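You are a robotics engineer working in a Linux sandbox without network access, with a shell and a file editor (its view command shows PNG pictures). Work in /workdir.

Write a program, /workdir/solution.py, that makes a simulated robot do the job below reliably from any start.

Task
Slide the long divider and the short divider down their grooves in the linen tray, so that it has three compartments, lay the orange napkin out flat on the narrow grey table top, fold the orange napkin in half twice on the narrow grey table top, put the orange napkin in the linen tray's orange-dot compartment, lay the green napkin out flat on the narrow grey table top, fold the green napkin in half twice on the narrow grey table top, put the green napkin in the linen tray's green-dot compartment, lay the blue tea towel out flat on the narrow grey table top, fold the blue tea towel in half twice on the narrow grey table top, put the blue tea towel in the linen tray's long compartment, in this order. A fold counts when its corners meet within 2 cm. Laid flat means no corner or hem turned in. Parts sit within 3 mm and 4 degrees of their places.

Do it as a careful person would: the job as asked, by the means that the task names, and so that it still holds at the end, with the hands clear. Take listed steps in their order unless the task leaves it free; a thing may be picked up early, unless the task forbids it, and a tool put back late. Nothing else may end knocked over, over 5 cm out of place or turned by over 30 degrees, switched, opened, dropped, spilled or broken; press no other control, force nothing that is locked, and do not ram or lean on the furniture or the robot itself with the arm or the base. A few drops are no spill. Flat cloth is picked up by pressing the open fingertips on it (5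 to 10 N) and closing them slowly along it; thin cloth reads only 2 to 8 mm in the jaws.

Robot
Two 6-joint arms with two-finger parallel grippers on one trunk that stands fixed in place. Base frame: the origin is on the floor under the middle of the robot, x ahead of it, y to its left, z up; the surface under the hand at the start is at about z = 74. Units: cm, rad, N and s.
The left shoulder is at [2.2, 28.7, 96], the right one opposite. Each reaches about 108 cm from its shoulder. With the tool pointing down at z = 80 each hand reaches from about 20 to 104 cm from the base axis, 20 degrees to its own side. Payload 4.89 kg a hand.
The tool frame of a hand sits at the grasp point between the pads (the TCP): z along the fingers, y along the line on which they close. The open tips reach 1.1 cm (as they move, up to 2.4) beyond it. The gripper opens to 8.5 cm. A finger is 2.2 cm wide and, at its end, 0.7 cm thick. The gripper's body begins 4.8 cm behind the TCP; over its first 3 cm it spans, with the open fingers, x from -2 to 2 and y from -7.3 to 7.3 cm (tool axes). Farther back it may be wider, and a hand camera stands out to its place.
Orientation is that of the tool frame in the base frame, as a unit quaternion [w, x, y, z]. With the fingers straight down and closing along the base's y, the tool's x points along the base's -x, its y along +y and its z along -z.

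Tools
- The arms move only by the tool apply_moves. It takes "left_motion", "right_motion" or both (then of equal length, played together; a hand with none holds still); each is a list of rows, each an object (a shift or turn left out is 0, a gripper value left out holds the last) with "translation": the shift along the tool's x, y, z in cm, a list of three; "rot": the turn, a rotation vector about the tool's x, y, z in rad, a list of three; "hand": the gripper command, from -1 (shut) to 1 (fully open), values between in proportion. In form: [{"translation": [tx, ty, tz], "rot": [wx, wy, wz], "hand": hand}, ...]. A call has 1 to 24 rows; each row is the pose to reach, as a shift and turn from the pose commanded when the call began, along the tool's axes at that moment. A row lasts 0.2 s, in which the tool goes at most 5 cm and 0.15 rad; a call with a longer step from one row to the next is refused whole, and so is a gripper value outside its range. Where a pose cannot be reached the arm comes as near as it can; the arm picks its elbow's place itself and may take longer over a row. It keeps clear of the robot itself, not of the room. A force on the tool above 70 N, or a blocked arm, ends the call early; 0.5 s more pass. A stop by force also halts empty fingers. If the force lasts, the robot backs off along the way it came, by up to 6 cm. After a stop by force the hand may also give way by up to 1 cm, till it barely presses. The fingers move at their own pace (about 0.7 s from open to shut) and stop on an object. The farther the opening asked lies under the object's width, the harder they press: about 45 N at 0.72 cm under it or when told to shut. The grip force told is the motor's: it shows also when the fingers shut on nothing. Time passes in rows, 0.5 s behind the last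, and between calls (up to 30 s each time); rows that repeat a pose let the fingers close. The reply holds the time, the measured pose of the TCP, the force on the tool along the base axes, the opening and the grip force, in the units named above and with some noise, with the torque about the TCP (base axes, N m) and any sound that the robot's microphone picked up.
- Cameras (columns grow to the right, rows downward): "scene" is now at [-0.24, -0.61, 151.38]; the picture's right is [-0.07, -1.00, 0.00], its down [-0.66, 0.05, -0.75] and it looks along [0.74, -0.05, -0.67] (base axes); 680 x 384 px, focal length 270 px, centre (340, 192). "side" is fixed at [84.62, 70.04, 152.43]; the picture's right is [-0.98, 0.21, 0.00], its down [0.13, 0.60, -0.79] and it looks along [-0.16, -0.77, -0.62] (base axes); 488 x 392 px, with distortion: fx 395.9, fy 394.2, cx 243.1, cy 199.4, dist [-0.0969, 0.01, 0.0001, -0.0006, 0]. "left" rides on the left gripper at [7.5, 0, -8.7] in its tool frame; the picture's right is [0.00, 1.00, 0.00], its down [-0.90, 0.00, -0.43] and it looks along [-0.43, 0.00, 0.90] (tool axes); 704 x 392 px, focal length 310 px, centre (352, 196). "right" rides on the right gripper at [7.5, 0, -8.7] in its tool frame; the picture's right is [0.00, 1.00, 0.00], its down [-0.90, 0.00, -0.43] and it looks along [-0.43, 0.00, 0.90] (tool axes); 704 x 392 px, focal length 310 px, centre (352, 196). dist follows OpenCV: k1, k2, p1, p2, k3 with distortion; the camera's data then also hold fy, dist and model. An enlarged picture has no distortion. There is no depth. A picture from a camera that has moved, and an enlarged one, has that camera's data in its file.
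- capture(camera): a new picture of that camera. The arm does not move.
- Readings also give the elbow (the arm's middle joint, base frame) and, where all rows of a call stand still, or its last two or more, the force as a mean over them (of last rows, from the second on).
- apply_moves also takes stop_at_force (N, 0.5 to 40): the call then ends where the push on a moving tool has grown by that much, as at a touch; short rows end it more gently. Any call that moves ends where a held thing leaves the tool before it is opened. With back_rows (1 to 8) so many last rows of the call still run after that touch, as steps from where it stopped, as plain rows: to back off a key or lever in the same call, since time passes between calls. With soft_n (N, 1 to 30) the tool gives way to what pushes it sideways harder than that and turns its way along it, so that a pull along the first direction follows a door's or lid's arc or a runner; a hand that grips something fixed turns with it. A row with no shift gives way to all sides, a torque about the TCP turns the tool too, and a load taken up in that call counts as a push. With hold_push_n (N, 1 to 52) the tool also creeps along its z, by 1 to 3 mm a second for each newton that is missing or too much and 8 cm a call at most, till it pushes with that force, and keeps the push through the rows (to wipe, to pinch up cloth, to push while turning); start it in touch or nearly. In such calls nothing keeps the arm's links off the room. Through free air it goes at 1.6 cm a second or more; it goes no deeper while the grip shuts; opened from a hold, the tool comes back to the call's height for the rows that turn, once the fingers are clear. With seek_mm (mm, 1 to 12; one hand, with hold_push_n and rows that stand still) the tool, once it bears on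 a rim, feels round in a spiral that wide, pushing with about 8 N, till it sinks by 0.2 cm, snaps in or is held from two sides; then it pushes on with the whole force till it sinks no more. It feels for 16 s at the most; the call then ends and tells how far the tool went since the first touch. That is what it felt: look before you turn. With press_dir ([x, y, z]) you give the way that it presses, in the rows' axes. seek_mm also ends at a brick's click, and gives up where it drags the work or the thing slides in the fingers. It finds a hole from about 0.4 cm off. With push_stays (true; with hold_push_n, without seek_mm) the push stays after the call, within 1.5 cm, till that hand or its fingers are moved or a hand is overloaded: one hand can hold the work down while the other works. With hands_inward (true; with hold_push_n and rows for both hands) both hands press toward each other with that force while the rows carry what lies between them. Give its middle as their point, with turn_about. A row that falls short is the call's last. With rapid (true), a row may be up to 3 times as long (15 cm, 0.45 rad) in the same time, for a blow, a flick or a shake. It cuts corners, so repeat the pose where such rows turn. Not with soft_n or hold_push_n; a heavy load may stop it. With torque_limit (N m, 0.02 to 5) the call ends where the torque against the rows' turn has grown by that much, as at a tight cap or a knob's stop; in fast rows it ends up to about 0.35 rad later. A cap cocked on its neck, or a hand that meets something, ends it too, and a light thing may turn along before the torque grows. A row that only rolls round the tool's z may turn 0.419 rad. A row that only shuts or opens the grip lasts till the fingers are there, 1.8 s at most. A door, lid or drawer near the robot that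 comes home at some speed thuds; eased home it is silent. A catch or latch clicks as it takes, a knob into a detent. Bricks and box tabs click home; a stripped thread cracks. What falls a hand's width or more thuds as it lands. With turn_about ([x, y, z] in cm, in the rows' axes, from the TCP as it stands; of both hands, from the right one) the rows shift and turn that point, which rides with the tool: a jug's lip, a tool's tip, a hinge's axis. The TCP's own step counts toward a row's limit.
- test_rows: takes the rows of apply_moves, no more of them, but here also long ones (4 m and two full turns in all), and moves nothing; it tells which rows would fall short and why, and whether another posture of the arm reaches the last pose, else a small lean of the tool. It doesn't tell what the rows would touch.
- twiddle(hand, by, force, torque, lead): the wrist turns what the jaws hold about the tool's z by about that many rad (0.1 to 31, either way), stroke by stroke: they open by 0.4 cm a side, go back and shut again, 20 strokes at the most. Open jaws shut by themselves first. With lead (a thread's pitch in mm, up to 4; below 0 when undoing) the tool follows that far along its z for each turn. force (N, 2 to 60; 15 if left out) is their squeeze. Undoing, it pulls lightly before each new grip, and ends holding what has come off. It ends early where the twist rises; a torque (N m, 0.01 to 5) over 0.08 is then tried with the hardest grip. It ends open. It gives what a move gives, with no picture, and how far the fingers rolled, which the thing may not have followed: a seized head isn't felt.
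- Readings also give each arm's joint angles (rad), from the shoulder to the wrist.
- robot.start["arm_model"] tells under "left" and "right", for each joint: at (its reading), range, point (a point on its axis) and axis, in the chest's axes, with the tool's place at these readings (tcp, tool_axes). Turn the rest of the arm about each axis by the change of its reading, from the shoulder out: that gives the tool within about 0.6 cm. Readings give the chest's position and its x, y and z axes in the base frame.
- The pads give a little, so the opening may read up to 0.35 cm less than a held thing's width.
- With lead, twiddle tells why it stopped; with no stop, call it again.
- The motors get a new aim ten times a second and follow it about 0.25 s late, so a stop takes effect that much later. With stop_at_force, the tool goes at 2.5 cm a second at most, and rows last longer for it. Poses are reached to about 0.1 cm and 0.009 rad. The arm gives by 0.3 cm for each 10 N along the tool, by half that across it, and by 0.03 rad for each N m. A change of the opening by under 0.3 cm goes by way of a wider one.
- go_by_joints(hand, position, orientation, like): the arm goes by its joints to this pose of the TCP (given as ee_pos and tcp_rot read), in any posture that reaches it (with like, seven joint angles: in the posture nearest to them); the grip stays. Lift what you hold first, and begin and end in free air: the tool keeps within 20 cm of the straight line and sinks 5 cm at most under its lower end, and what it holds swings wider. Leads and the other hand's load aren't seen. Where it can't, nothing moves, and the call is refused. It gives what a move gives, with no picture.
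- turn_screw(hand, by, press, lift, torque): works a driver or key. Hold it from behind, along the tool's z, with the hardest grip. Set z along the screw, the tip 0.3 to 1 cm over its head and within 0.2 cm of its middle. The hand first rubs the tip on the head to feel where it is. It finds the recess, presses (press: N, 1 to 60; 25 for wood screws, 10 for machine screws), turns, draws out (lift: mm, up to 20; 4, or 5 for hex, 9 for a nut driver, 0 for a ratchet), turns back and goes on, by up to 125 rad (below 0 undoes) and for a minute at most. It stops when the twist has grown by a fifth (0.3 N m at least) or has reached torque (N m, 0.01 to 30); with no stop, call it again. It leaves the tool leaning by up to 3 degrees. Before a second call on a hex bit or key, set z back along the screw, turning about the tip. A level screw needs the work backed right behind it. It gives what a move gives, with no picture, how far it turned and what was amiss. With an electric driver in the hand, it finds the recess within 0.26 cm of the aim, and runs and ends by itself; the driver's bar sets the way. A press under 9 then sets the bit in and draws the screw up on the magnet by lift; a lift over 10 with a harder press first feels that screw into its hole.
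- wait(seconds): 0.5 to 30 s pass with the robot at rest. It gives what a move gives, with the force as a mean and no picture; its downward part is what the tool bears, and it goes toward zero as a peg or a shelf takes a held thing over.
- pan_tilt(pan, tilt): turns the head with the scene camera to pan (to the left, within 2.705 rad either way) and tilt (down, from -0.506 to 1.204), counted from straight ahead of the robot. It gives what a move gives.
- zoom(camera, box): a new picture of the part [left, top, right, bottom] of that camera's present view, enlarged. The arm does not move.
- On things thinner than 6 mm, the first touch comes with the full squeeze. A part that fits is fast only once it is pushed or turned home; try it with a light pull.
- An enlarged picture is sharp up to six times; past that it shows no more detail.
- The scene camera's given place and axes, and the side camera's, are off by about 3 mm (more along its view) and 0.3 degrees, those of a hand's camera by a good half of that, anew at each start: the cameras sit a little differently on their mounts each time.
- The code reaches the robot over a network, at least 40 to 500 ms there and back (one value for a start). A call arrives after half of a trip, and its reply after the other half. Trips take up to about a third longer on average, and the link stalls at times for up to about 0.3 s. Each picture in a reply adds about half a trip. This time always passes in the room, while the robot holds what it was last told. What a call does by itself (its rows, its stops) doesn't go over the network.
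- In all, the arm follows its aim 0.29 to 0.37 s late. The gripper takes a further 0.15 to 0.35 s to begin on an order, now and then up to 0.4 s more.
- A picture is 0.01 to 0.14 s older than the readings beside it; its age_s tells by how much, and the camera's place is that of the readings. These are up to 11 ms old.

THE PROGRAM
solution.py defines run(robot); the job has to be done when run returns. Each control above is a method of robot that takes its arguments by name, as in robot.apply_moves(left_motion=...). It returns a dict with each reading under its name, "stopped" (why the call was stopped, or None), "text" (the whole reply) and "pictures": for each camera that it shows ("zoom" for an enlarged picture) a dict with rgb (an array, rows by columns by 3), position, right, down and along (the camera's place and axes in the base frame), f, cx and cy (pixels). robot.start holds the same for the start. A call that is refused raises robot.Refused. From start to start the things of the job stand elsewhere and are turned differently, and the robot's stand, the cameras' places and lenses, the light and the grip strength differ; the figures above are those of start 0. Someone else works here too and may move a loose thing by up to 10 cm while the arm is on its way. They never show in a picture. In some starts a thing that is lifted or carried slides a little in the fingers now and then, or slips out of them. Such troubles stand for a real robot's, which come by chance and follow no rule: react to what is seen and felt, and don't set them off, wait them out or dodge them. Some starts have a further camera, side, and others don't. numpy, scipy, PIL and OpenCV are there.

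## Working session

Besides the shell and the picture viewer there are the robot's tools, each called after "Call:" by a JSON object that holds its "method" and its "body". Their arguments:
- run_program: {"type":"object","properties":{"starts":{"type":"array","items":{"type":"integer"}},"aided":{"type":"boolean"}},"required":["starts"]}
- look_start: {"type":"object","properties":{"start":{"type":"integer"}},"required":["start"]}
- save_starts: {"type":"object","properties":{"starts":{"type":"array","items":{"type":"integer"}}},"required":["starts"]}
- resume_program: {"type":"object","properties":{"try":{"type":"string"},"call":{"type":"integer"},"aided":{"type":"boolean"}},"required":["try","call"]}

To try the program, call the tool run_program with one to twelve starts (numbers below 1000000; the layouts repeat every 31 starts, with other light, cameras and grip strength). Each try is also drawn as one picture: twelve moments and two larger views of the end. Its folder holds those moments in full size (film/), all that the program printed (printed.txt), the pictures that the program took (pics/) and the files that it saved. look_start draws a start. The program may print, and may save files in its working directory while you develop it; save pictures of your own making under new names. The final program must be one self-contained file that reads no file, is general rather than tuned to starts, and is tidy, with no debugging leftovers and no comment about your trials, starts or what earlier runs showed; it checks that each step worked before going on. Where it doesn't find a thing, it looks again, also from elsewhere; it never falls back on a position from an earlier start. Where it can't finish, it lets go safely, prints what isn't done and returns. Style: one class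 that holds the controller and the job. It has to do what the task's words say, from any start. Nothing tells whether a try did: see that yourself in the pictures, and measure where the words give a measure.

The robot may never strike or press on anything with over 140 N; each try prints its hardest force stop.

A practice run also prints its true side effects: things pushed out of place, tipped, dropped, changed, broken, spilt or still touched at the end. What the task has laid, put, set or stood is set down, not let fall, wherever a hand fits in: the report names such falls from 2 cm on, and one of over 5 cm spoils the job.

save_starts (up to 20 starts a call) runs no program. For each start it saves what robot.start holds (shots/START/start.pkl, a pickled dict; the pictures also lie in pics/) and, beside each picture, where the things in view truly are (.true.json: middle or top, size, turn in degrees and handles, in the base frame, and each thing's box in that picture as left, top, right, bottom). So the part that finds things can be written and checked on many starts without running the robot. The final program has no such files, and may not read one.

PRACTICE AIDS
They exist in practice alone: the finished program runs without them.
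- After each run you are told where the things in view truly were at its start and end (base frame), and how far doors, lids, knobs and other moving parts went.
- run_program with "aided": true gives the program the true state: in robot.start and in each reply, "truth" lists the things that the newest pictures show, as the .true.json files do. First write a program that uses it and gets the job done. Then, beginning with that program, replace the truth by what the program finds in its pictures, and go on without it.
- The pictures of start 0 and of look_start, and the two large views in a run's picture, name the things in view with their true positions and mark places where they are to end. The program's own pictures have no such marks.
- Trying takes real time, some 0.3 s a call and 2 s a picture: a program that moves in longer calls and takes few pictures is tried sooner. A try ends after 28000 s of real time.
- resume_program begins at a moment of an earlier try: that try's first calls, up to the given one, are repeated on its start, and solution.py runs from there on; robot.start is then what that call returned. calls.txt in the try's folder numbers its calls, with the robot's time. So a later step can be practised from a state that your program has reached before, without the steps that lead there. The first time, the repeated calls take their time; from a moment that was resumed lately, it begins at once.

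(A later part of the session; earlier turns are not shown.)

```bash
cd /workdir; cat src/c_rigid.py
```

```text
    # ------------------------------------------------------------ the tray

    def open_table(self):
        """The cells of the map that lie outside the tray."""
        return beyond(self.tray, TRAY_SIZE, MAP) > 0.8

    def floor_at(self, point):
        return TRAY_FLOOR_Z if beyond(self.tray, TRAY_SIZE, point) < 0 else TABLE_Z

    def locate_tray(self, view, tolerance):
        """Updates the tray's place, if it is off by more than this. Returns whether the tray is seen."""
        if self.tray is not None:
            place, _, fitting = fit_box([view], self.tray, TRAY_SIZE, TABLE_Z, TRAY_RIM_Z, (0.8, 0.3))
            if fitting > 0.6:
                if norm((place - self.tray) * [1, 1, 18]) > tolerance:
                    self.tray = place
                return True
        place, score = match_rectangle(colour_map([view], "wood", TRAY_RIM_Z), TRAY_SIZE, 0.7, 0.06)
        if score < 0.55:
            return False
        options = [place + [0, 0, k * np.pi / 2] for k in range(4)]
        if self.tray is None:
            place = max(options, key=lambda option: sum(
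                view.share(colour, at_height(placed(option, dot + rectangle(1.5, 1.5)), TRAY_FLOOR_Z))
                for colour, dot in DOTS.items()))
        else:
            place = min(options, key=lambda option: abs(wrap(option[2] - self.tray[2])))
        self.tray = fit_box([view], place, TRAY_SIZE, TABLE_Z, TRAY_RIM_Z, (1.5, 0.6, 0.3))[0]
        return True

    def measure_tray(self):
        """Fits the tray in views from several sides, which also calibrates the right camera."""
        self.tray = None
        views = self.survey()
        self.table_left = 4 + max(Shape(views, cloth.colour, self.open_table()).outline[:, 1].max() for cloth in CLOTHS)
        self.step_aside("left")
        outward = arm_bearing("right", self.tray)
        views = views[1:] + [self.look_at("right", self.tray, 40, outward + turn, 0.36) for turn in (-1.4, 1.4)]
        views.append(self.look_at("right", self.tray, 29, handy_yaw("right", self.tray, self.tray[2], np.pi / 2), 0.1))
        mount = self.mount["right"].copy()
        self.tray, _, fitting = fit_box(views, self.tray, TRAY_SIZE, TABLE_Z, TRAY_RIM_Z, (1.5, 0.6, 0.3), mount=mount)
        if fitting < 0.7:
            raise Trouble("the views of the tray disagree")
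        self.mount["right"] = mount

    def check_tray(self, yaw, tolerance, colour=None):
        """Sees whether the tray has moved, looking past what the right hand holds (a cloth of this colour)."""
        for height in (38, 46):
            self.move(speed=20, right=[self.viewpoint("right", self.tray, height + 4 * bool(colour), yaw, 0.3)])
            view = self.look("right")
            if colour:
                view.clear &= ~ndimage.binary_dilation(ndimage.binary_opening(view.mask(colour), iterations=3), iterations=5)
            if self.locate_tray(view, tolerance):
                return
        raise Trouble("the tray is not in sight")

    # ------------------------------------------------------------ carrying long things

    @staticmethod
    def carrying_yaws(start, goal, period):
        """The right hand's yaws for taking a long thing across its width at one place and setting
        it down at another. The thing looks the same when turned by `period`."""
        options = []
        for half_turns in (-1, 0, 1):
            first = handy_yaw("right", start, start[2] + np.pi / 2, np.pi) + half_turns * np.pi
            second = handy_yaw("right", goal, first + goal[2] - start[2], period)
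            rolls = abs(first - arm_bearing("right", start)), abs(second - arm_bearing("right", goal))
            options.append((max(rolls), first, second))
        return min(options)[1:]

    @staticmethod
    def placing_pose(grasp, place, period):
        """The pose of the right hand that has a divider standing at a place in the tray. The grasp is
        the hand's pose in the divider's frame, with the height counted from its lower edge."""
        yaw = handy_yaw("right", place, place[2] + grasp[3], period)
        place = np.append(place[:2], yaw - grasp[3])
        return pose(placed(place, grasp[:2]), TRAY_FLOOR_Z + grasp[2], yaw, placed([0, 0, place[2]], grasp[4:]))

    def set_down(self, goal, force):
        """Sets down what the right hand holds, pressing it with this force, and lets go."""
        self.rise(goal[2] + 7.5, "right")
        self.move(right=[shifted(goal, dz=7.5), shifted(goal, dz=2)])
        self.feel("right", shifted(goal, dz=-1), force)
        self.set_gap(self.gap("right") + 1.8, "right")
        self.rise(88, "right")

    def carry(self, place, width, hold, goal):
        """Grips a low thing across its width, `hold` cm from its middle, and sets it down at a goal."""
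        first, second = self.carrying_yaws(place, goal, np.pi)
        goal = np.append(goal[:2], place[2] + second - first)
        take, put = (pose(placed(end, (0, hold)), self.floor_at(end) + 0.1 - tip_rise(width), yaw)
                     for end, yaw in ((place, first), (goal, second)))
        self.travel(min(width + 2.6, OPEN), right=shifted(take, dz=5))
        self.feel("right", take, 6)
        self.grip("right")
        if abs(self.gap("right") - width) > 0.8:
            raise Trouble("the fingers did not close on the thing's sides")
        self.set_down(put, 3)

    def uncover(self, place, size, views):
        """Moves back any cloth that touches a thing."""
        for cloth in CLOTHS:
            with suppress(NotInSight):
                shape = Shape(views, cloth.colour, self.open_table())
                if beyond(place, size, shape.outline).min() < 1.2 and shape.centre[0] < 93:
                    self.move_heap("right", shape, (min(shape.centre[0] + 10, 96), shape.centre[1]))

    # ------------------------------------------------------------ the dividers

    def hide_seated(self, views, dividers):
        for view, divider in product(views, dividers):
            view.hide_box(compose(self.tray, divider.seat), np.add(divider.size, 0.8), TRAY_FLOOR_Z, DIVIDER_TOP_Z + 0.2)

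    def spot_divider(self, divider, views):
        """The rough place of a loose divider, and whether it seems to stand upright."""
        self.hide_seated(views, DIVIDERS[:DIVIDERS.index(divider)])
        distance, found = beyond(self.tray, TRAY_SIZE, MAP), []
        for upright, region in product((True, False), (distance > 0.5, distance < -1.2)):
            size, z = (divider.size, DIVIDER_TOP_Z) if upright else ((DIVIDER_HEIGHT, divider.size[1]), TABLE_Z + 1)
            place, score = match_rectangle(colour_map(views, "brown", z) * region, size, 0.9, 0.025)
            if score > 0.6:
                return place, upright
            found.append((score, place, upright))
        score, place, upright = max(found, key=lambda option: option[0])
        if score < 0.4:
            raise NotInSight(f"the {divider.name} is not in sight")
        return place, upright

    def find_divider(self, divider, place, upright):
        """Looks closely at a loose divider. Returns its place, whether it stands upright, and the view."""
        for height in (29, 33, 26):
            view = self.look_at("right", place, height, handy_yaw("right", place, place[2], np.pi), 0.2 * (not upright))
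            exact = measure_upright(view, divider, place) if upright else None
            if exact is not None:
                return exact, True, view
            seemed_upright = upright
            place, upright = self.spot_divider(divider, [view])
            if not (upright or seemed_upright):
                return place, False, view
        raise Trouble(f"the {divider.name} cannot be made out")

    def stand_up(self, divider, place, views):
        """Lays a fallen divider on the table's front edge, takes it there by its rim and stands it
        in the tray. If it lies too near a wall for the fingers, it is only slid away from that."""
        hold, fingers = 2.4 * divider.ribbed, placed(place, [(3.2, 0), (-3.2, 0)])
        room = abs(beyond(self.tray, TRAY_SIZE, fingers) + 0.4)
        for seated in DIVIDERS[:DIVIDERS.index(divider)]:
            room = np.minimum(room, beyond(compose(self.tray, seated.seat), seated.size, fingers))
        if room.min() < 1.3:
            away = compose(place, (3.0 if room.argmin() else -3.0, 0, 0))
            self.slide({"right": (0, 0)}, [place, away], self.floor_at(place) + 1.3)
            return
        front = np.array([TABLE_FRONT + 0.7, 0, 0])
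        front[1] = clearest_offset(views, COLOURS, front + [1.5, 0, 0], (6, divider.size[1] + 4), range(-24, 16, 3))
        self.carry(place, DIVIDER_HEIGHT, hold, front)
        self.grip_edge({"right": front[1] + hold}, 3.0, 0)
        self.move(speed=12, right=[hem_pose("right", (GRIP_X + run, front[1] + hold), TABLE_Z + z, pitch, toe=0)
                                   for run, z, pitch in ((0, 5, 0.9), (3, 12, 0))])
        grasp = pose((0, hold), front[0] + DIVIDER_HEIGHT / 2 - GRIP_X, np.pi / 2)
        self.set_down(self.placing_pose(grasp, compose(self.tray, divider.rest), np.pi), 8)

    def take_divider(self, divider, place, view):
        """Grips an upright divider and lifts it. Returns the grasp."""
        offsets = (2.4, -2.4, 4, -4, 6, -6) if divider.ribbed else (0, 2, -2, 4, -4, 5.5, -5.5)
        hold = (0, clearest_offset([view], [cloth.colour for cloth in CLOTHS], place, (4, 4), offsets))
        yaw = self.carrying_yaws(place, compose(self.tray, divider.seat), divider.period)[0]
        take = pose(placed(place, hold), DIVIDER_TOP_Z - DIVIDER_GRIP, yaw)
        self.move(right=[(shifted(take, dz=8), 2.4), shifted(take, dz=DIVIDER_GRIP + 0.6)])
        if self.feel("right", take, 6):
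            raise Trouble(f"the fingers met the {divider.name}")
        self.grip("right")
        if not 0.3 < self.gap("right") < 1.3:
            raise Trouble(f"the {divider.name} is not in the fingers")
        held, along = self.where("right"), heading(place[2] + np.pi / 2)
        self.move(right=[shifted(held, dz=2)], speed=8)
        self.rise(held[2] + 10, "right")
        return pose((0, (held[:2] - place[:2]) @ along), held[2] - STAND_FLOOR_Z, yaw - place[2], (0, held[4:] @ along))

    def settle(self, goal, lever):
        """Brings the right hand down toward a pose, correcting the errors that show at the end of a lever."""
        self.move(right=[shifted(goal, dz=4), shifted(goal, dz=2.2)])
        for rest in (1.6, 1.0, 0.4):
            error = (self.where("right") - goal) * [1, 1, 0, 1, 1, 1]
            if norm(error[:2]) + lever * abs(error[3]) < 0.08:
                break
            self.play({"right": ([shifted(goal + 0.2 * error, dz=rest + 0.3)], [None])})
            self.lower_by("right", 0.3)

    def probe_grooves(self, aim, across):
        """Lowers a held divider a little way into its grooves, in small steps. Returns None, or
        where it sticks: its height over the rim, and the torques about its pitch and the vertical."""
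        rim = aim[2] + TRAY_RIM_Z - TRAY_FLOOR_Z
        free = np.array(self.readings["right_moment"])
        for height in np.arange(0.6, -1.1, -0.18):
            stopped = self.lower_by("right", self.where("right")[2] - rim - height, stop_at_force=6)
            if stopped and "right" not in self.holding():
                raise Trouble(stopped)
            torque = self.readings["right_moment"] - free
            if stopped or abs(torque[:2] @ across) > 0.13 or self.force("right")[2] > 3.5:
                return height, torque[:2] @ across, torque[2]
        return None

    def enter_grooves(self, divider, aim):
        """Feels a held divider's ends into their grooves. Returns whether they went in."""
        length, along, across = divider.size[1], heading(aim[3]), heading(aim[3] + np.pi / 2)
        hold = (aim[:2] - placed(self.tray, divider.seat[:2])) @ along
        searches = {end: [(-0.16, 0), (-0.14, 0), (0.2, 0.25), (0, -0.5)] for end in (1, -1)}
        for _ in range(5):
            self.settle(shifted(aim, dz=TRAY_RIM_Z - TRAY_FLOOR_Z + 0.8), length / 2)
            stuck = self.probe_grooves(aim, across)
            if stuck is None:
                return True
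            height, pitching, turning = stuck
            end = 1 if pitching < 0 else -1
            if height > 0.5 or not searches[end]:
                break
            if abs(turning) > 0.55 * abs(pitching):
                forward, sideways = 0, 0.13 * end * np.sign(turning)
            else:
                forward, sideways = searches[end].pop(0)
            aim = shifted(aim, *end * forward * along + sideways * (0.5 + end * hold / length) * across)
            aim[3] += end * sideways / length
        return False

    def insert_divider(self, divider, grasp):
        """Slides a held divider down its grooves, or else stands it in the tray for a new grip."""
        self.check_tray(self.placing_pose(grasp, compose(self.tray, divider.seat), divider.period)[3], 0.2)
        aim = self.placing_pose(grasp, compose(self.tray, divider.seat), divider.period)
        if not self.enter_grooves(divider, aim):
            self.set_down(self.placing_pose(grasp, compose(self.tray, divider.rest), divider.period), 8)
            raise Trouble(f"the {divider.name} does not enter its grooves")
        self.lower_by("right", self.where("right")[2] - aim[2] - 0.6, 1.8, soft_n=1, stop_at_force=12)
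        self.lower_by("right", self.where("right")[2] - aim[2] + 0.5, stop_at_force=10)
        self.set_gap(2.4, "right")

    def shows_in_seat(self, divider, view, above):
        """For each end of a divider's seat, the share of a line so far above its top that is brown."""
        lines = [np.linspace([0, 0.3], [0, 0.45], 9) * divider.size[1] * end for end in (1, -1)]
        return [view.share("brown", at_height(placed(compose(self.tray, divider.seat), line),
                                              TRAY_FLOOR_Z + DIVIDER_HEIGHT + above)) for line in lines]

    def press_home(self, divider):
        """Presses a divider down at both ends. Returns whether it is felt and seen to sit in its seat."""
        seat, top = compose(self.tray, divider.seat), TRAY_FLOOR_Z + DIVIDER_HEIGHT
        yaw, heights = handy_yaw("right", seat, seat[2], np.pi), []
        for end in (1, -1):
            touch = pose(placed(seat, (0, end * 0.27 * divider.size[1])), top, yaw)
            self.travel(0, right=shifted(touch, dz=3))
            self.feel("right", shifted(touch, dz=-1), 12)
            heights.append(self.where("right")[2] - top)
        view = self.look_at("right", seat, 36, yaw, 0.45)
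        return (-0.7 < min(heights) and max(heights) < 0.25 and min(self.shows_in_seat(divider, view, -0.1)) > 0.7
                and max(self.shows_in_seat(divider, view, 1.2)) < 0.3)

    def fit_divider(self, divider):
        """Finds a divider, stands it up if it has fallen, and seats it in the tray."""
        for _ in range(4):
            views = self.survey()
            self.step_aside("left")
            if min(self.shows_in_seat(divider, views[1], -0.3)) > 0.6 and self.press_home(divider):
                return
            place, upright = self.spot_divider(divider, views)
            self.uncover(place, divider.size, views)
            place, upright, view = self.find_divider(divider, place, upright)
            if not upright:
                self.stand_up(divider, place, views)
                continue
            self.insert_divider(divider, self.take_divider(divider, place, view))
            if self.press_home(divider):
                return
        raise Trouble(f"the {divider.name} does not sit in its grooves")

    # ------------------------------------------------------------ the stand

    def stand_on_table(self, views):
        """The place of the dividers' stand if it is on the open table, else None."""
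        region = ((beyond(self.tray, TRAY_SIZE, MAP) > 2) & (MAP[..., 0] < TABLE_BACK - 2)
                  & (MAP[..., 1] > self.tray[1]) & (MAP[..., 1] < self.table_left))
        place, score = match_rectangle(colour_map(views, "wood", TABLE_Z + 0.9) * region, STAND_SIZE, 0.4, 0.04)
        return place if score > 0.55 else None

    def stand_in_tray(self):
        """The place of the stand in the long compartment, where only its edges set it off from the wood."""
        middle = compose(self.tray, TOWEL.compartment)
        view = self.look_at("right", middle, 32, handy_yaw("right", middle, middle[2], np.pi), 0.2)
        edges = (colour_map([view], "edge", TRAY_FLOOR_Z + 1.2) > 0.6) & (beyond(middle, TOWEL.room, MAP) < -2.5)
        return match_rectangle(edges.astype(np.float32), STAND_SIZE, 0.4, 0.04)[0]

    def move_stand(self, place, goal):
        """Carries the stand from about this place on the table, or from the tray if it is None."""
        self.step_aside("left")
        if place is None:
            self.carry(self.stand_in_tray(), STAND_SIZE[0], 4.6, goal)
            return
        view = self.look_at("right", place, 30, 0, 0.25)
        place = self.stand_on_table([view])
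        if place is None:
            raise NotInSight("the stand is not in sight")
        hold = clearest_offset([view], [cloth.colour for cloth in CLOTHS], place, (10, 4), (4.6, -4.6, 0))
        self.carry(place, STAND_SIZE[0], hold, goal)

    def return_stand(self):
        """Puts the stand back where it stood."""
        for _ in range(5):
            place = self.stand_on_table(self.survey())
            if place is not None and norm(place[:2] - self.stand_home[:2]) < 2.5 \
                    and abs(wrap(place[2] - self.stand_home[2], np.pi)) < 0.2:
                return
            with self.forgiving():
                self.move_stand(place, self.stand_home)
        raise Trouble("the stand is not back in its place")
```

```bash
cd /workdir; cat src/a_xcloth.py
```

```text
# ---------------------------------------------------------------- finding cloth

Spot = namedtuple("Spot", "xy inward on_hem")          # a point of a cloth's outline
Hold = namedtuple("Hold", "score spots inward")        # two spots; inward, if a whole hem joins them


def map_coordinates(points):
    return np.moveaxis((np.asarray(points)[..., :2] - MAP_ORIGIN) / CELL, -1, 0)


class Shape:
    """A cloth's outline on the table."""
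    STEP = 0.25

    def __init__(self, views, colour, region, z=TABLE_Z + 0.3):
        self.views = views
        others = [colour_map(views, cloth.colour, z) > 0.62 for cloth in CLOTHS if cloth.colour != colour]
        crowded = ndimage.binary_opening(np.any(others, axis=0), np.ones((4, 4))) | ~region
        self.room = ndimage.distance_transform_edt(~crowded) * CELL
        image = ndimage.gaussian_filter(colour_map(views, colour, z), 0.6)
        solid = (image > 0.62) & region & (MAP[..., 0] < TABLE_BACK + 1)
        labels, count = ndimage.label(ndimage.binary_opening(solid, np.ones((5, 5))))
        sizes = np.bincount(labels.ravel())[1:] * CELL ** 2
        if not count or sizes.max() < 45:
            raise NotInSight(f"no {colour} cloth is in sight")
        core = labels == 1 + sizes.argmax()
        self.mask = ndimage.binary_fill_holes(ndimage.binary_dilation(core, iterations=12, mask=solid))
        self.area = self.mask.sum() * CELL ** 2
        self.centre = MAP[self.mask].mean(0)
        contours = cv2.findContours(self.mask.astype(np.uint8), cv2.RETR_EXTERNAL, cv2.CHAIN_APPROX_NONE)[0]
        ring = max(contours, key=len)[:, 0, ::-1] * CELL + MAP_ORIGIN
        ring = ndimage.gaussian_filter1d(ring, 0.8, axis=0, mode="wrap")
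        if cross2(ring, np.roll(ring, -1, 0)).sum() < 0:
            ring = ring[::-1]
        ring = np.vstack([ring, ring[:1]])
        run = np.concatenate([[0], np.cumsum(norm(np.diff(ring, axis=0)))])
        marks = np.arange(0, run[-1], self.STEP)
        self.outline = np.stack([np.interp(marks, run, column) for column in ring.T], -1)

    def angles(self, reach):
        """At each point of the outline, the inner angle at this scale and the outward direction."""
        steps = round(reach / self.STEP)
        ahead = unit(np.roll(self.outline, -steps, 0) - self.outline)
        behind = unit(np.roll(self.outline, steps, 0) - self.outline)
        angle = (bearing(behind) - bearing(ahead)) % (2 * np.pi)
        return angle, bearing(ahead) + angle / 2 + np.pi

    def tips(self):
        """The outline's pointed places: index -> how much each is like a corner of the cloth."""
        close, middle, wide = (self.angles(reach)[0] for reach in (1.0, 2.0, 4.0))
        angle = (close + middle + wide) / 3
        lowest = ndimage.minimum_filter1d(angle, 25, mode="wrap")
        likeness = np.exp(-(np.maximum(close - 2.0, 0) / 0.3) ** 2 - ((middle - 1.7) / 0.5) ** 2
                          - ((wide - 1.6) / 0.8) ** 2)
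        return {k: likeness[k] for k in np.flatnonzero((angle == lowest) & (angle < 2.65))}

    def stretch(self, first, last):
        """The outline from one index anticlockwise to another."""
        return np.roll(self.outline, -first, 0)[:(last - first) % len(self.outline) + 1]

    def swerve(self, first, last):
        """How far the outline strays from the straight line between two indices; dents count less."""
        points = self.stretch(first, last)
        offsets = cross2(points - points[0], unit(points[-1] - points[0]))
        return max(offsets.max(), -0.6 * offsets.min())

    def holds(self, size, way_laid):
        """Pairs of spots to lift the cloth by, best first. Best are two corners joined by a hem.
        If the cloth has been drawn out in some direction, its corners are the tips that trailed."""
        count, tips, longest, laid = len(self.outline), self.tips(), max(size), way_laid is not None
        outward = self.angles(2.0)[1]
        worth = {k: 0.1 + 0.3 * likeness for k, likeness in tips.items()}
        if laid:
            depth = (self.outline @ heading(way_laid)).max() - self.outline @ heading(way_laid)
            trailing = np.clip(depth / depth.max() * 1.8 - 0.3, 0, 1) * np.clip(1.0 - np.cos(outward - way_laid), 0, 1.4) / 1.4
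            worth = {k: (0.1 + trailing[k]) * (0.4 + 0.6 * likeness) for k, likeness in tips.items()}
        pairs = list(combinations(tips, 2))
        for k, way in product(tips, (1, -1)):
            ends = [(k + way * steps) % count for steps in range(52, round(longest / self.STEP), 8)]
            pairs += [(k, end) for end in ends if self.swerve(*(k, end)[::way]) < 0.9][-1::-3]
        holds = []
        for pair in pairs:
            first, last = sorted(pair)
            if last - first > count / 2:
                first, last = last, first
            chord = self.outline[last] - self.outline[first]
            if not 13 < norm(chord) < longest + 2.5:
                continue
            span, swerve = min(norm(chord) / longest, 1), self.swerve(first, last)
            score, spots = span, []
            for k, way in ((first, 1), (last, -1)):
                hem = self.outline[(k + way * 32) % count] - self.outline[k]
                aligned = np.clip(1.35 - abs(wrap(bearing(hem) - bearing(way * chord))) / 0.6, 0, 1)
                score += worth.get(k, 0) * (0.3 - 0.9 * tips.get(k, 0) * laid * (1 - aligned) + aligned * (0.4 + 1.5 * span))
                if aligned > 0.8 and tips.get(k, 1) > 0.6:
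                    inset = np.clip((TABLE_FRONT + 1.2 - self.outline[k, 0]) / max(unit(hem)[0], 0.5), 1.3, 6)
                    spots.append(Spot(self.outline[k] + inset * unit(hem), bearing(way * hem) + np.pi / 2, True))
                else:
                    spots.append(Spot(self.outline[k], outward[k] + np.pi, False))
            square = min(tips.get(k, 0) for k in pair) * (swerve < 1.2)
            whole = square > 0.4 and norm(chord) > longest - 3
            if square > 0.25 and abs(norm(chord) - np.array(size)).min() > 3:
                score -= 1.0                               # a hem that is too short has a fold at one end
            if min(self.room_at(spot.xy) for spot in spots) > 4:
                holds.append(Hold(score + whole, spots, bearing(chord) + np.pi / 2 if whole else None))
        return sorted(holds, key=lambda hold: -hold.score)

    def leading_point(self, direction, margin=3.0):
        """The point well inside the cloth and on the table that lies farthest in this direction."""
        inside = ndimage.distance_transform_edt(self.mask & (MAP[..., 0] > TABLE_FRONT) & (MAP[..., 0] < 97))
        points = MAP[inside >= min(margin / CELL, inside.max())] - self.centre
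        return self.centre + points[(points @ unit(direction) - 0.7 * abs(cross2(points, unit(direction)))).argmax()]

    def room_at(self, point):
        """How far a point is from the tray and from the other cloths."""
        return ndimage.map_coordinates(self.room, map_coordinates([point]), order=0)[0]

    def box(self):
        """The place and size of the smallest rectangle round the cloth, its x nearest to the base's."""
        centre, size, angle = cv2.minAreaRect(self.outline.astype(np.float32))
        quarters = round(angle / 90)
        return np.array([*centre, np.radians(angle - 90 * quarters)]), np.roll(size, quarters) + CELL

    def corners(self, turn=None):
        """Where the hems meet, or would meet: far left, near left, near right, far right.
        `turn` is the direction that counts as far."""
        turn = self.box()[0][2] if turn is None else turn
        local, corners = placed([0, 0, -turn], self.outline), []
        for signs in rectangle(2, 2):
            points = local * signs
            close = points[norm(points - points[points.sum(1).argmax()]) < 3]
            corners.append((close.max(0) + CELL / 2) * signs)
        return placed([0, 0, turn], corners)

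    def gaps(self, corners):
        """How far the outline stays from each of these corners."""
        return norm(corners[:, None] - self.outline).min(1)

    def is_rectangle(self, size, under, over, fill, gap):
        """Whether the sides are at most so much under or over this size, the area at least `fill`
        of it, and the outline within `gap` of all corners."""
        corners = self.corners()
        excess = np.sort(norm(corners - np.roll(corners, 1, 0))) - np.repeat(np.sort(size), 2)
        return (-under < excess.min() and excess.max() < over and self.area > fill * np.prod(size)
                and self.gaps(corners).max() < gap)

    def is_neat(self, size, folds):
        """Whether a cloth of this size lies flat, or folded in half so many times with its corners together."""
        if folds == 0:
            return self.is_rectangle(size, 1.7, 2.0, 0.93, 1.15)
        return self.is_rectangle(np.divide(size, (2, folds)), 1.2, 1.0, 0.88, 1.6)


def hanging_length(view, colour, hands):
    """How far a cloth hangs down from these hand poses, or None where it is not seen."""
    x, y, z = np.mean(hands, 0)[:3]
    across, down = np.meshgrid(np.arange(-26, 26, 0.4), np.arange(2, 56, 0.4))
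    points = np.stack([np.full_like(down, x), y + across, z - down], -1)
    labels, count = ndimage.label(view.sample(view.mask(colour), view.project(points)) > 0.5)
    sizes = np.bincount(labels.ravel())[1:]
    return down[labels == 1 + sizes.argmax()].max() if count and sizes.max() > 300 else None


def find_corner(view, colour, guess, side):
    """Where a cloth's far left (side 1) or far right corner lies, near a guess; None if unseen."""
    ahead, out = np.meshgrid(np.arange(-7, 7, 0.1), np.arange(-3.5, 3.5, 0.1), indexing="ij")
    points = at_height(guess + np.stack([ahead, side * out], -1), TABLE_Z + 0.3)
    cloth = ndimage.binary_opening(view.sample(view.mask(colour), view.project(points)) > 0.5, np.ones((5, 5)))
    row, column = np.unravel_index(np.where(cloth, ahead + out, -99).argmax(), cloth.shape)
    if not (20 <= row < len(ahead) - 2 and 12 <= column < ahead.shape[1] - 2):
        return None
    far = np.median(np.where(cloth, ahead, -99).max(0)[column - 12:column - 2])
    wide = np.median(np.where(cloth, out, -99).max(1)[row - 16:row - 2])
    return guess + [max(far, ahead[row, 0]), side * max(wide, out[0, column])]


# ---------------------------------------------------------------- poses for cloth

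def tip_rise(gap):
    """How much shorter the fingers are at this opening than when shut."""
    return 5.68 - np.sqrt(32.66 - (gap / 2 - 0.6) ** 2)


def pinch_pose(hand, spot):
    """The pose with one finger on a hem and the other beside it, or else with both on the cloth."""
    inward = heading(spot.inward)
    depth, lean = (PINCH_DEPTH, 0.04) if spot.on_hem else (PINCH_GAP + 0.4, 0.0)
    middle = spot.xy + inward * (depth - PINCH_GAP / 2)
    return pose(middle, TABLE_Z, handy_yaw(hand, middle, spot.inward + np.pi / 2, np.pi), inward * lean)


def hem_pose(hand, xy, z, pitch, turn=0.0, toe=0.12):
    """The pose of a hand whose jaws close across a hem that runs along y, turned by `turn`.
    The fingers point `pitch` ahead of straight down and `toe` toward the other hand."""
    axes = (Rotation.from_euler("yz", [-pitch, turn]).as_matrix()
            @ tool_axes(pose(xy, z, -SIDE[hand] * np.pi / 2, (0, -SIDE[hand] * toe))))
    return pose_of(hand, np.array([*xy, z]) - TIP * axes[:, 2], axes)


def route_is_safe(routes):
    """Whether the hands can go through these poses together."""
    fine, poses = np.linspace(0, 1, 6)[:, None, None], {}
    for hand, route in routes.items():
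        route = np.array(route)
        poses[hand] = within_reach(hand, (route[:-1] + fine * np.diff(route, axis=0)).reshape(-1, 6))
        if abs(arm_at(hand, poses[hand]).roll).max() > MAX_ROLL:
            return False
    return arm_clearance(poses["left"], poses["right"], PINCH_GAP).min() > 1


def lifting_routes(spots, cloth, y):
    """Both hands' routes from pinching two spots to where the cloth hangs between them at y, or None."""
    options = []
    for order in (spots, spots[::-1]):
        grasps = {hand: pinch_pose(hand, spot) for hand, spot in zip(HANDS, order)}
        chord, middle = (grasps["left"] - grasps["right"])[:2], (grasps["left"] + grasps["right"])[:2] / 2
        turn = wrap(np.pi / 2 - bearing(chord))
        if abs(turn) > 2.1 or min(grasp[0] for grasp in grasps.values()) < TABLE_FRONT + 0.4:
            continue
        choices = {hand: [] for hand in HANDS}
        for hand, flip, tilt in product(HANDS, (-np.pi, 0, np.pi), (0, 0.2, -0.2, 0.4, -0.4)):
            grasp = grasps[hand] + [0, 0, 1.1 * abs(tilt), flip, *tilt * heading(grasps[hand][3])]
            route = [grasp, shifted(grasp, dz=9)] + [
                pose(middle + part * ([TABLE_FRONT + 7, y] - middle)
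                     + SIDE[hand] * heading(bearing(chord) + part * turn) * norm(chord) / 2,
                     TABLE_Z + np.hypot(*cloth.size) * (0.35 + 0.6 * part), grasp[3] + part * turn,
                     (1 - part) * grasp[4:]) for part in (0.5, 1)]
            arm = arm_at(hand, np.array(route))
            if arm.stretch[0] < MAX_STRETCH and abs(arm.roll).max() < MAX_ROLL - 0.15:
                choices[hand].append((3 * abs(tilt) + 0.1 * abs(arm.roll).mean(), route))
        options += [(abs(turn) + left[0] + right[0], left[1], right[1]) for left, right in product(*choices.values())]
    for _, left, right in sorted(options, key=lambda option: option[0]):
        if arm_clearance(left[0], right[0], PINCH_GAP) > 1 and route_is_safe({
                hand: route + [shifted(route[-1], dx=dx, dz=TABLE_Z + z - route[-1][2]) for dx, z in ((-17, 10), (22, 0))]
                for hand, route in zip(HANDS, (left, right))}):
            return {"left": left, "right": right}
    return None
```

```bash
cd /workdir; cat src/d_cloth.py
```

```text
    # ------------------------------------------------------------ handling cloth

    def view_cloth(self, cloth, y):
        """The shape of a cloth that lies near this y."""
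        y = np.clip(y, -25, 15)
        self.travel(OPEN, **{hand: self.viewpoint(hand, (79, y + 13 * SIDE[hand]), 47, 0, 0.4) for hand in HANDS})
        return Shape([self.look(hand) for hand in HANDS], cloth.colour, self.open_table())

    def pinch(self, grasps):
        """Presses the open fingers down at these poses and closes them along the cloth."""
        low = {hand: shifted(grasp, dz=0.8 - tip_rise(PINCH_GAP)) for hand, grasp in grasps.items()}
        self.travel(PINCH_GAP, **{hand: shifted(near, dz=2.5) for hand, near in low.items()})
        self.play(self.plan({hand: [near] for hand, near in low.items()}, 10))
        if self.play({hand: ([near] * 6, [PINCH_GAP] * 5 + [0]) for hand, near in low.items()}, hold_push_n=7):
            self.set_gap(0, *grasps)

    def slide(self, spots, places, z=TABLE_Z + 0.8):
        """Presses shut finger tips on spots of a flat thing, given in its frame, and takes it through places."""
        places = np.array(places)
        steps = np.diff(places, axis=0)
        run = np.concatenate([[0], np.cumsum(norm(steps[:, :2]) + 14 * abs(steps[:, 2]) + 0.01)])
        marks = np.linspace(0, run[-1], int(run[-1] / 1.1) + 3)
        path = np.stack([np.interp(marks, run, column) for column in places.T], -1)
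        turns = path[:, 2] - path[[0, -1], 2].mean()
        for lean in (0, 0.25, 0.35):
            routes = {hand: within_reach(hand, [
                pose(placed(place, spot), z, turn - 0.4 * SIDE[hand], (0, -lean * SIDE[hand]))
                for place, turn in zip(path, turns)]) for hand, spot in spots.items()}
            if len(routes) == 1 or arm_clearance(routes["left"], routes["right"], 0).min() > 2:
                break
        self.travel(0, **{hand: route[0] for hand, route in routes.items()})
        for piece in np.array_split(np.arange(1, len(path)), len(path) // 21 + 1):
            rows = [piece[0] - 1] * 3 + list(piece)
            stopped = self.play({hand: (shifted(route[rows], dz=self.where(hand)[2] - z), [None] * len(rows))
                                 for hand, route in routes.items()}, hold_push_n=7)
            if stopped:
                raise Trouble(stopped)

    def move_heap(self, hand, shape, goal):
        """Picks up a cloth by its middle and puts it down in a heap."""
        middle = shape.leading_point((1, 0), 99)
        grasp = within_reach(hand, pose(middle, self.floor_at(middle), arm_bearing(hand, middle)))
        put = pose(goal, TABLE_Z + 3, arm_bearing(hand, np.array(goal)))
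        self.travel(6, **{hand: shifted(grasp, dz=3)})
        self.feel(hand, shifted(grasp, dz=-1), 5)
        self.grip(hand)
        self.move(**{hand: [shifted(grasp, dz=28), shifted(put, dz=25), put]})
        self.set_gap(6, hand)

    def bring_forward(self, cloth, corners, y):
        """Slides a cloth till the edge between its second and third corners juts out over the
        table's front. Returns its corners then: far left, near left, near right, far right."""
        sides = norm(corners[[0, 3]] - corners[1:3])
        for _ in range(3):
            near = corners[1:3]
            width, length = norm(near[0] - near[1]), sides.mean()
            if width > 20:
                centre, turn = 5.0, bearing(near[0] - near[1]) - np.pi / 2
                spots = {hand: (0, SIDE[hand] * (width / 2 - 2.2)) for hand in HANDS}
            else:
                turn = bearing((corners[[0, 3]] - near).sum(0))
                if length > 25:
                    centre, reach = length / 2, 0.33 * length
                    fore = "left" if turn < -0.7 or (turn < 0.7 and y < 0) else "right"
                    spots = {fore: (-reach, 0), OTHER[fore]: (reach, 0)}
                else:
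                    centre, spots = 5.0, {"right": (0, 0)}
                    self.step_aside("left")
            places = [np.append(near.mean(0) + centre * heading(turn), wrap(turn)), (HEM_X + centre, y, 0)]
            if abs(wrap(turn)) > 0.7:
                places.insert(1, (max(HEM_X + 0.6 + np.hypot(width, length) / 2, places[1][0]), y, 0))
            self.slide(spots, places)
            corners = self.view_cloth(cloth, y).corners(0.0)
            drooping = np.clip(sides - norm(corners[[0, 3]] - corners[1:3]), 0, 1.2)
            corners[1:3, 0] -= drooping * (corners[1:3, 0] < TABLE_FRONT - 0.3)
            if np.all(abs(corners[1:3, 0] - HEM_X + 0.3) < 1.0):
                return corners
        raise Trouble(f"the {cloth.name} does not come to the table's edge")

    def grip_edge(self, ys, thickness, toe=0.12):
        """Scoops up what juts out over the table's front at these ys. Returns the hands' poses."""
        def scoop(hand, x, z, gap):
            normal = heading(HEM_PITCH)
            x, z = np.array([x, z]) + normal * gap / 2 + normal[::-1] * [1, -1] * tip_rise(gap)
            return hem_pose(hand, (x, ys[hand]), z, HEM_PITCH, toe=toe)

        wide, low = 7.0, TABLE_Z - 2.8
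        gaps, heights = np.linspace(wide, 0, 11), np.linspace(low, TABLE_Z + 0.3 + thickness / 2, 11)
        self.travel(wide, **{hand: scoop(hand, HEM_X - 1.6, low, wide) for hand in ys})
        self.move(speed=12, **{hand: [scoop(hand, GRIP_X, low, wide)] for hand in ys})
        self.play({hand: ([scoop(hand, GRIP_X, z, gap) for z, gap in zip(heights, gaps)], list(gaps)) for hand in ys})
        self.grip(*ys)
        if set(ys) - set(self.holding()):
            self.move(speed=8, **{hand: [(scoop(hand, GRIP_X, TABLE_Z, wide), wide)] for hand in ys})
            self.move(speed=12, **{hand: [scoop(hand, HEM_X - 1.6, TABLE_Z - 1, wide)] for hand in ys})
            raise Trouble("the edge is not in the fingers")
        return {hand: self.where(hand) for hand in ys}

    def grip_hem(self, corners, thickness):
        """Grips both ends of the edge that juts out over the table's front. Returns the hands' poses."""
        return self.grip_edge({hand: corner[1] - HEM_INSET * SIDE[hand] for hand, corner in zip(HANDS, corners[1:3])},
                              thickness)

    def let_go(self, depth, thickness):
        """Lets go of a hem with both hands, and smooths down the ends that stood in the jaws."""
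        routes = {}
        for hand in HANDS:
            held = self.where(hand)
            onward = heading(held[3] + np.pi / 2)
            onward *= np.sign(onward @ [1, 0.8 * SIDE[hand]]) * min(depth + 1.9, max(TABLE_BACK - 5 - held[0], 0))
            over = shifted(held, *onward, TABLE_Z + thickness + 0.7 - held[2])
            routes[hand] = [over, shifted(over, dz=-0.75), shifted(over, dz=2)]
        self.set_gap(3, *HANDS)
        self.play(self.plan(routes, 5))

    # ------------------------------------------------------------ laying out flat

    def spread(self, routes, cloth, y):
        """Pinches a cloth with both hands, lifts it, stretches it and lays it out. Returns the
        direction in which it was drawn."""
        self.pinch({hand: route[0] for hand, route in routes.items()})
        if len(self.holding()) == 2:
            self.play(self.plan({hand: route[1:2] for hand, route in routes.items()}, 15))
        if len(self.holding()) < 2:
            self.play(self.plan({hand: [shifted(route[0], dz=1)] for hand, route in routes.items()}, 15))
            self.set_gap(PINCH_GAP, *HANDS)
            raise Trouble(f"the {cloth.name} is not in both hands")
        self.play(self.plan({hand: route[2:] for hand, route in routes.items()}, 24))
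        if len(self.holding()) == 2:
            room = max(np.hypot(*cloth.size) - (self.where("left") - self.where("right"))[1], 0.2) / 2
            self.play(self.plan({hand: [shifted(routes[hand][-1], dy=SIDE[hand] * room)] for hand in HANDS}, 2.2),
                      stop_at_force=2.5)
        return self.lay(cloth, y)

    def hanging_length(self, cloth):
        hands = [self.where(hand) for hand in self.holding()]
        return hanging_length(self.look_ahead(), cloth.colour, hands) or min(cloth.size)

    def lay(self, cloth, y, length=None):
        """Draws a cloth that hangs between the hands over the table's front edge till it lies on
        the table, and lets go. Returns the direction in which it was drawn."""
        if len(self.holding()) < 2:
            return self.trail(cloth, y)
        hung = {hand: self.where(hand) for hand in HANDS}
        slack, margin = (0.0, 3.0) if length else (0.5, 3.6)
        half = (hung["left"][1] - hung["right"][1] - slack) / 2
        length = length or self.hanging_length(cloth)
        reach = min(farthest_x(hand, y + SIDE[hand] * half, 98) for hand in HANDS)
        end = min(TABLE_FRONT + margin + length, TABLE_BACK - 6, reach)
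        path = [(TABLE_FRONT - 9, hung["left"][2] - TABLE_Z - 2), (TABLE_FRONT - 9, max(length - 10, 8)),
                (TABLE_FRONT + 0.4 * length, 0.25 * length), (end - 4, 3.2), (end, 1.5)]
        if self.play(self.plan({hand: [pose((x, y + SIDE[hand] * half), TABLE_Z + z, start[3], start[4:])
                                       for x, z in path] for hand, start in hung.items()}, 20)):
            return self.trail(cloth, y)
        self.let_go(2.3, 0.15)
        return 0.0

    def trail(self, cloth, y):
        """Lays down a cloth that hangs from one hand, drawing it out across the table. Returns the direction."""
        if not self.holding():
            raise Trouble(f"the {cloth.name} is not in the fingers")
        hand = self.holding()[0]
        other, now, way, top = OTHER[hand], self.where(hand), SIDE[hand] * 1.05, 0.95 * np.hypot(*cloth.size)
        yaw = handy_yaw(hand, (TABLE_FRONT, y), 0)
        self.set_gap(PINCH_GAP, other)
        self.play(self.plan({hand: [shifted(now, dx=max(TABLE_FRONT + 7 - now[0], 0), dz=max(TABLE_Z + top - now[2], 0))],
                             other: [shifted(self.where(other), dy=10 * SIDE[other], dz=10)]}, 24))
        self.step_aside(other)
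        self.move(**{hand: [pose((TABLE_FRONT + 8, y), TABLE_Z + top, yaw)]})
        if not self.holding():
            raise Trouble(f"the {cloth.name} has left the fingers")
        length = self.hanging_length(cloth)
        start = np.array([TABLE_FRONT + 8, y - 0.47 * length * np.sin(way)])
        path = [(-2, top), (-2, min(length + 2, top)), (length / 2, 0.45 * length), (length - 2, 3.2), (length + 2, 1.5)]
        self.move(speed=20, **{hand: [pose(start + run * heading(way), TABLE_Z + z, yaw) for run, z in path]})
        self.set_gap(5, hand)
        return way

    def relay(self, cloth, corners, y):
        """Lays a cloth out anew by the hem that faces the robot. Returns the direction."""
        grasps = self.grip_hem(self.bring_forward(cloth, corners, y), 0.1)
        path = [(GRIP_X + 0.5, 3, 0.8), (TABLE_FRONT + 7, 14, 0), (TABLE_FRONT + 7, 0.95 * np.hypot(*cloth.size), 0)]
        self.play(self.plan({hand: [hem_pose(hand, (x, grasp[1] - 0.1 * SIDE[hand]), TABLE_Z + z, pitch)
                                    for x, z, pitch in path] for hand, grasp in grasps.items()}, 20))
        return self.lay(cloth, y, min(cloth.size) - GRIP_X + HEM_X)

    def lift_by(self, cloth, point, y):
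        """Lifts a cloth with one hand and lays it out. Returns the direction."""
        hand = "left" if point[1] > y else "right"
        self.step_aside(OTHER[hand])
        self.pinch({hand: within_reach(hand, pose(point, TABLE_Z, arm_bearing(hand, point)))})
        return self.trail(cloth, y)

    def lift_anew(self, cloth, shape, way, y, firmly):
        """Lifts a cloth that was last drawn out in this way by the best hold in reach, and lays it
        out. To hold it firmly, both fingers of a hand go on the cloth. Returns the direction."""
        holds, corners, size = shape.holds(cloth.size, way), shape.corners(), shape.box()[1]
        if shape.area > 0.8 * np.prod(cloth.size) and size[0] > size[1] + 6:
            holds = [hold for hold in holds if abs(unit(hold.spots[0].xy - hold.spots[1].xy)[0]) > 0.9]
        elif (shape.area > 0.86 * np.prod(cloth.size) and not firmly and shape.gaps(corners[1:3]).max() < 1.15
              and norm(corners[1] - corners[2]) > max(cloth.size) - 1.5):
            return self.relay(cloth, corners, y)
        for hold in holds:
            if hold.inward is not None and abs(wrap(hold.inward)) < 0.7 and not firmly:
                return self.relay(cloth, shape.corners(hold.inward), y)
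            routes = lifting_routes([spot._replace(on_hem=spot.on_hem and not firmly) for spot in hold.spots], cloth, y)
            if routes:
                return self.spread(routes, cloth, y)
        return self.lift_by(cloth, shape.leading_point((1, 0), 99), y)

    def draw_in(self, shape):
        """Slides a cloth that hangs over the table's front on to the table."""
        hand = "left" if shape.centre[1] > -5 else "right"
        shift = min(TABLE_FRONT + 7 - shape.outline[:, 0].min(), TABLE_BACK - 2 - shape.outline[:, 0].max())
        start = shape.leading_point((1, 0))
        self.step_aside(OTHER[hand])
        self.slide({hand: (0, 0)}, [(*start, 0), (start[0] + shift, start[1], 0)])

    def flatten(self, cloth, at, y):
        """Lifts a cloth that lies near y = `at` and lays it out at y, again and again till it lies
        flat with a long hem toward the robot. Returns its shape."""
        way, missed, drawn_in, areas = None, False, False, []
        for _ in range(30):
            shape = self.view_cloth(cloth, at)
            at, size, (front, back) = shape.centre[1], shape.box()[1], np.percentile(shape.outline[:, 0], (0, 100))
            if shape.is_neat(cloth.size, 0) and size[1] > max(cloth.size) - 2 and front > TABLE_FRONT:
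                return shape
            drawn_in = not drawn_in and front < TABLE_FRONT - 0.2 and back < TABLE_BACK - 6
            if drawn_in:
                self.draw_in(shape)
                continue
            if not missed:
                areas.append(shape.area / np.prod(cloth.size))
            patience = 2 if max(areas) < 0.66 else 4 if max(areas) < 0.9 else 8
            stalled = len(areas) > patience + 1 and max(areas[-patience:]) < 1.05 * max(areas[:-patience])
            folded = areas[-1] < 0.56 and shape.area > 0.9 * np.prod(size)
            firmly = missed or (len(areas) > 3 and len(areas) % 2 == 0 and 0.85 < min(areas[-3:]) and np.ptp(areas[-3:]) < 0.03)
            missed = True
            with self.forgiving():
                if stalled or folded:
                    rays = shape.outline - shape.centre
                    tip = rays[(norm(rays) - 0.5 * rays @ heading(way or 0.0) * (-1 if folded else 1)).argmax()]
                    way, areas = self.lift_by(cloth, shape.leading_point(tip, 2.0), y), []
                else:
                    way = self.lift_anew(cloth, shape, way, y, firmly)
                missed, at = False, y
        raise Trouble(f"the {cloth.name} does not come flat")

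    # ------------------------------------------------------------ folding

    def fold(self, cloth, corners, y):
        """Folds a cloth in half at this y: a flat one along its length, a folded one across."""
        width, length = norm(corners[1] - corners[2]), norm(corners[[0, 3]] - corners[1:3]).mean()
        if width > length + 6 and length < 20:
            corners, width, length = np.roll(corners, 1 if y < 0 else -1, 0), length, width
        thickness = 0.1 if width > 20 else 0.25
        corners = self.bring_forward(cloth, corners, y)
        near, far, grasps = corners[1:3], corners[[0, 3]], self.grip_hem(corners, thickness)
        tips = np.array([grasps[hand][:2] for hand in HANDS])
        depths, span = np.maximum(tips[:, 0] - near[:, 0], 1.2), tips[0, 1] - tips[1, 1]
        top = length / 2 - depths.mean()

        def toward(far, short, z):
            """Both hands' poses `short` cm before where the held corners would lie on the far ones."""
            turn = np.clip(bearing(far[0] - far[1]) - np.pi / 2, -0.15, 0.15)
            return {hand: hem_pose(hand, placed([*far.mean(0), turn], (-depth - short, SIDE[hand] * span / 2)),
                                   TABLE_Z + z, 0.0, turn) for hand, depth in zip(HANDS, depths)}

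        def aim(far):
            """The far corners as the hands' cameras see them now."""
            seen = [find_corner(self.look(hand), cloth.colour, corner, SIDE[hand]) for hand, corner in zip(HANDS, far)]
            return far if any(corner is None for corner in seen) else np.array(seen)

        # a far edge that is out of reach is first pulled nearer
        reach = min(farthest_x(hand, tip[1], 90) for hand, tip in zip(HANDS, tips))
        pull = np.clip(far[:, 0].max() + 1 - reach, 0, far[:, 0].min() - length / 2 - TABLE_FRONT - 3)
        if pull < 1.5:
            path = [(0.4, 2.4, 0.85), (0.36 * top, 0.45 * top, 0.4)]
        else:
            path = [(-0.15 * pull, 1 + 0.15 * pull, 0.95), (-0.8 * pull, 1.5 + 0.52 * pull, 0.7),
                    (0.15 * top - 0.5 * pull, 0.65 * top, 0.3)]
            far = far - [pull, 0]
        self.move(speed=14, **{hand: [hem_pose(hand, tip + [run, 0], TABLE_Z + z, pitch) for run, z, pitch in path]
                               + [toward(far, top - 0.5, top - 0.8)[hand]] for hand, tip in zip(HANDS, tips)})
        far = aim(far)
        self.move(speed=14, **{hand: [toward(far, 0.7 * top, 0.7 * top + 0.3)[hand], toward(far, 3.5, 4.3)[hand]]
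                               for hand in HANDS})
        far = aim(far)
        self.move(speed=8, **{hand: [goal] for hand, goal in toward(far, 0.6, 1.3 + 2 * thickness).items()})
        if len(self.holding()) < 2:
            raise Trouble(f"a corner of the {cloth.name} has left the fingers")
        self.let_go(depths.mean(), 2 * thickness + 0.1)

    # ------------------------------------------------------------ stowing

    def stowing_route(self, cloth, length, toe):
        """The right hand's poses from where a folded cloth hangs over its compartment to where it lies in it."""
        turn = wrap(self.tray[2] + np.pi / 2 + 0.7, np.pi) - 0.7 if cloth is TOWEL else wrap(self.tray[2], np.pi / 2)
        place = np.append(placed(self.tray, cloth.compartment[:2]), turn)
        held = length - GRIP_X + HEM_X
        last = length / 2 - held + 1.5 - 3.0 * (cloth is TOWEL)
        path = [(held - 2.6, held + 8), (held - 2.6, held + 2.5), (held - 1.2, held + 1.2),
                (held / 2, held / 2 + 1.8), (2.2, 3.8), (0, 1.7)]
        return np.array([hem_pose("right", placed(place, (last + run, 0)), TRAY_FLOOR_Z + z, 0.15, turn, toe)
                         for run, z in path])

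    def stow(self, cloth, corners, y):
        """Carries a twice folded cloth to its compartment and lays it in."""
        length = norm(corners[[0, 3]] - corners[1:3]).mean()
        middle = self.bring_forward(cloth, corners, y)[1:3, 1].mean()
        self.step_aside("left")
        for toe in (0, 0.1, 0.2, 0.3):
            route = self.stowing_route(cloth, length, toe)
            if abs(route[0, 3] - np.pi / 2) < 0.9 or arm_at("right", route[3:]).stretch.max() < MAX_STRETCH:
                break
        self.grip_edge({"right": middle}, 0.6, toe)
        path = [(0.3, 2.4, 0.9), (0.6 * length, 0.8 * length, 0.2), (0.7 * length, length + 7, 0.15)]
        self.move(speed=14, right=[hem_pose("right", (GRIP_X + run, middle), TABLE_Z + z, pitch, toe=toe)
                                   for run, z, pitch in path])
        self.check_tray(route[0, 3], 0.6, cloth.colour)
        route = self.stowing_route(cloth, length, toe)
        self.move(speed=14, right=[route[0]])
        self.move(speed=8, right=list(route[1:]))
        self.set_gap(2.4, "right")
        self.move(speed=10, right=[shifted(self.where("right"), dz=7)])

    def is_stowed(self, cloth):
        """Whether a cloth lies in its compartment, twice folded."""
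        place = compose(self.tray, cloth.compartment)
        for turn in (0, np.pi / 2):
            view = self.look_at("right", place, 36, handy_yaw("right", place, place[2] + turn, np.pi), 0.17)
            middle = at_height(placed(place, rectangle(7, 7)), TRAY_FLOOR_Z)
            view.darkest = 0.6 * np.median(view.sample(view.value, view.project(middle)))
            with suppress(NotInSight):
                shape = Shape([view], cloth.colour, beyond(place, cloth.room, MAP) < 0.3, TRAY_FLOOR_Z + 0.8)
                if shape.is_rectangle(np.divide(cloth.size, 2), 2.0, 1.6, 0.8, 2.0):
                    return True
        return False

    def take_out(self, cloth, goal):
        """Takes a cloth out of the tray and puts it on the table."""
        self.step_aside("left")
        view = self.look_at("right", self.tray, 44, arm_bearing("right", self.tray), 0.35)
        self.hide_seated([view], DIVIDERS)
        self.move_heap("right", Shape([view], cloth.colour, ~self.open_table(), TRAY_FLOOR_Z + 1), goal)

    # ------------------------------------------------------------ a cloth from start to end

    def make_room(self, cloth):
        """Gets a cloth on to the open table, and the stand and the later cloths out of its way.
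        Returns the cloth's y and the ys between which the table is free."""
        for _ in range(8):
            views = self.survey()
            right = placed(self.tray, rectangle(*TRAY_SIZE))[:, 1].max()
            stand = self.stand_on_table(views)
            if self.stand_home is None and stand is None:
                raise NotInSight("the stand is not in sight")
            self.stand_home = stand if self.stand_home is None else self.stand_home
            try:
                shape = Shape(views, cloth.colour, self.open_table())
            except NotInSight:
                self.take_out(cloth, (88, right + 20))
                continue
            if stand is not None:
                self.uncover(stand, STAND_SIZE, views)
                self.move_stand(stand, compose(self.tray, TOWEL.compartment))
                continue
            left = self.table_left
            for later in CLOTHS[CLOTHS.index(cloth) + 1:][::-1]:
                heap, parking = Shape(views, later.colour, self.open_table()), np.add(later.parking, (0, self.table_left))
                left = min(left, heap.outline[:, 1].min())
                if heap.outline[:, 1].min() < right + WORK_WIDTH and norm(heap.centre - parking) > 9:
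                    self.move_heap("left", heap, parking)
                    break
            else:
                return shape.centre[1], right, left
        raise Trouble("the table does not come clear")

    def neat_corners(self, cloth, folds, y):
        """The corners of a cloth that is to lie near this y, neatly folded so many times."""
        shape = self.view_cloth(cloth, y)
        if not shape.is_neat(cloth.size, folds):
            raise Trouble(f"the {cloth.name} does not lie neatly")
        return shape.corners()

    def while_neat(self, step, cloth, folds, at, y):
        """Does a step at y with a cloth that lies near y = `at`, folded so many times; anew if the
        step fails but leaves the cloth as neat as it was."""
        for _ in range(3):
            corners = self.neat_corners(cloth, folds, at)
            with self.forgiving():
                return step(cloth, corners, y)
            at = (at + y) / 2
        raise Trouble(f"the {cloth.name} cannot be taken up")

    def put_away(self, cloth):
        """Lays a cloth out flat, folds it twice and stows it."""
        at, right, left = self.make_room(cloth)
        first = (right + left) / 2
        second = max(left - 25, self.stand_home[1] + 19) if cloth is TOWEL else min(left - 18, 0)
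        self.command("pan_tilt", pan=float(np.arctan2(first, TABLE_FRONT + 8)), tilt=0.72)
        self.flatten(cloth, at, first)
        self.while_neat(self.fold, cloth, 0, first, first)
        self.while_neat(self.fold, cloth, 1, first, second)
        if cloth is TOWEL:
            self.neat_corners(cloth, 2, second)
            self.return_stand()
        self.while_neat(self.stow, cloth, 2, second, second)
        if not self.is_stowed(cloth):
            raise Trouble(f"the {cloth.name} does not lie folded in its compartment")


def run(robot):
    LinenJob(robot).run()
```

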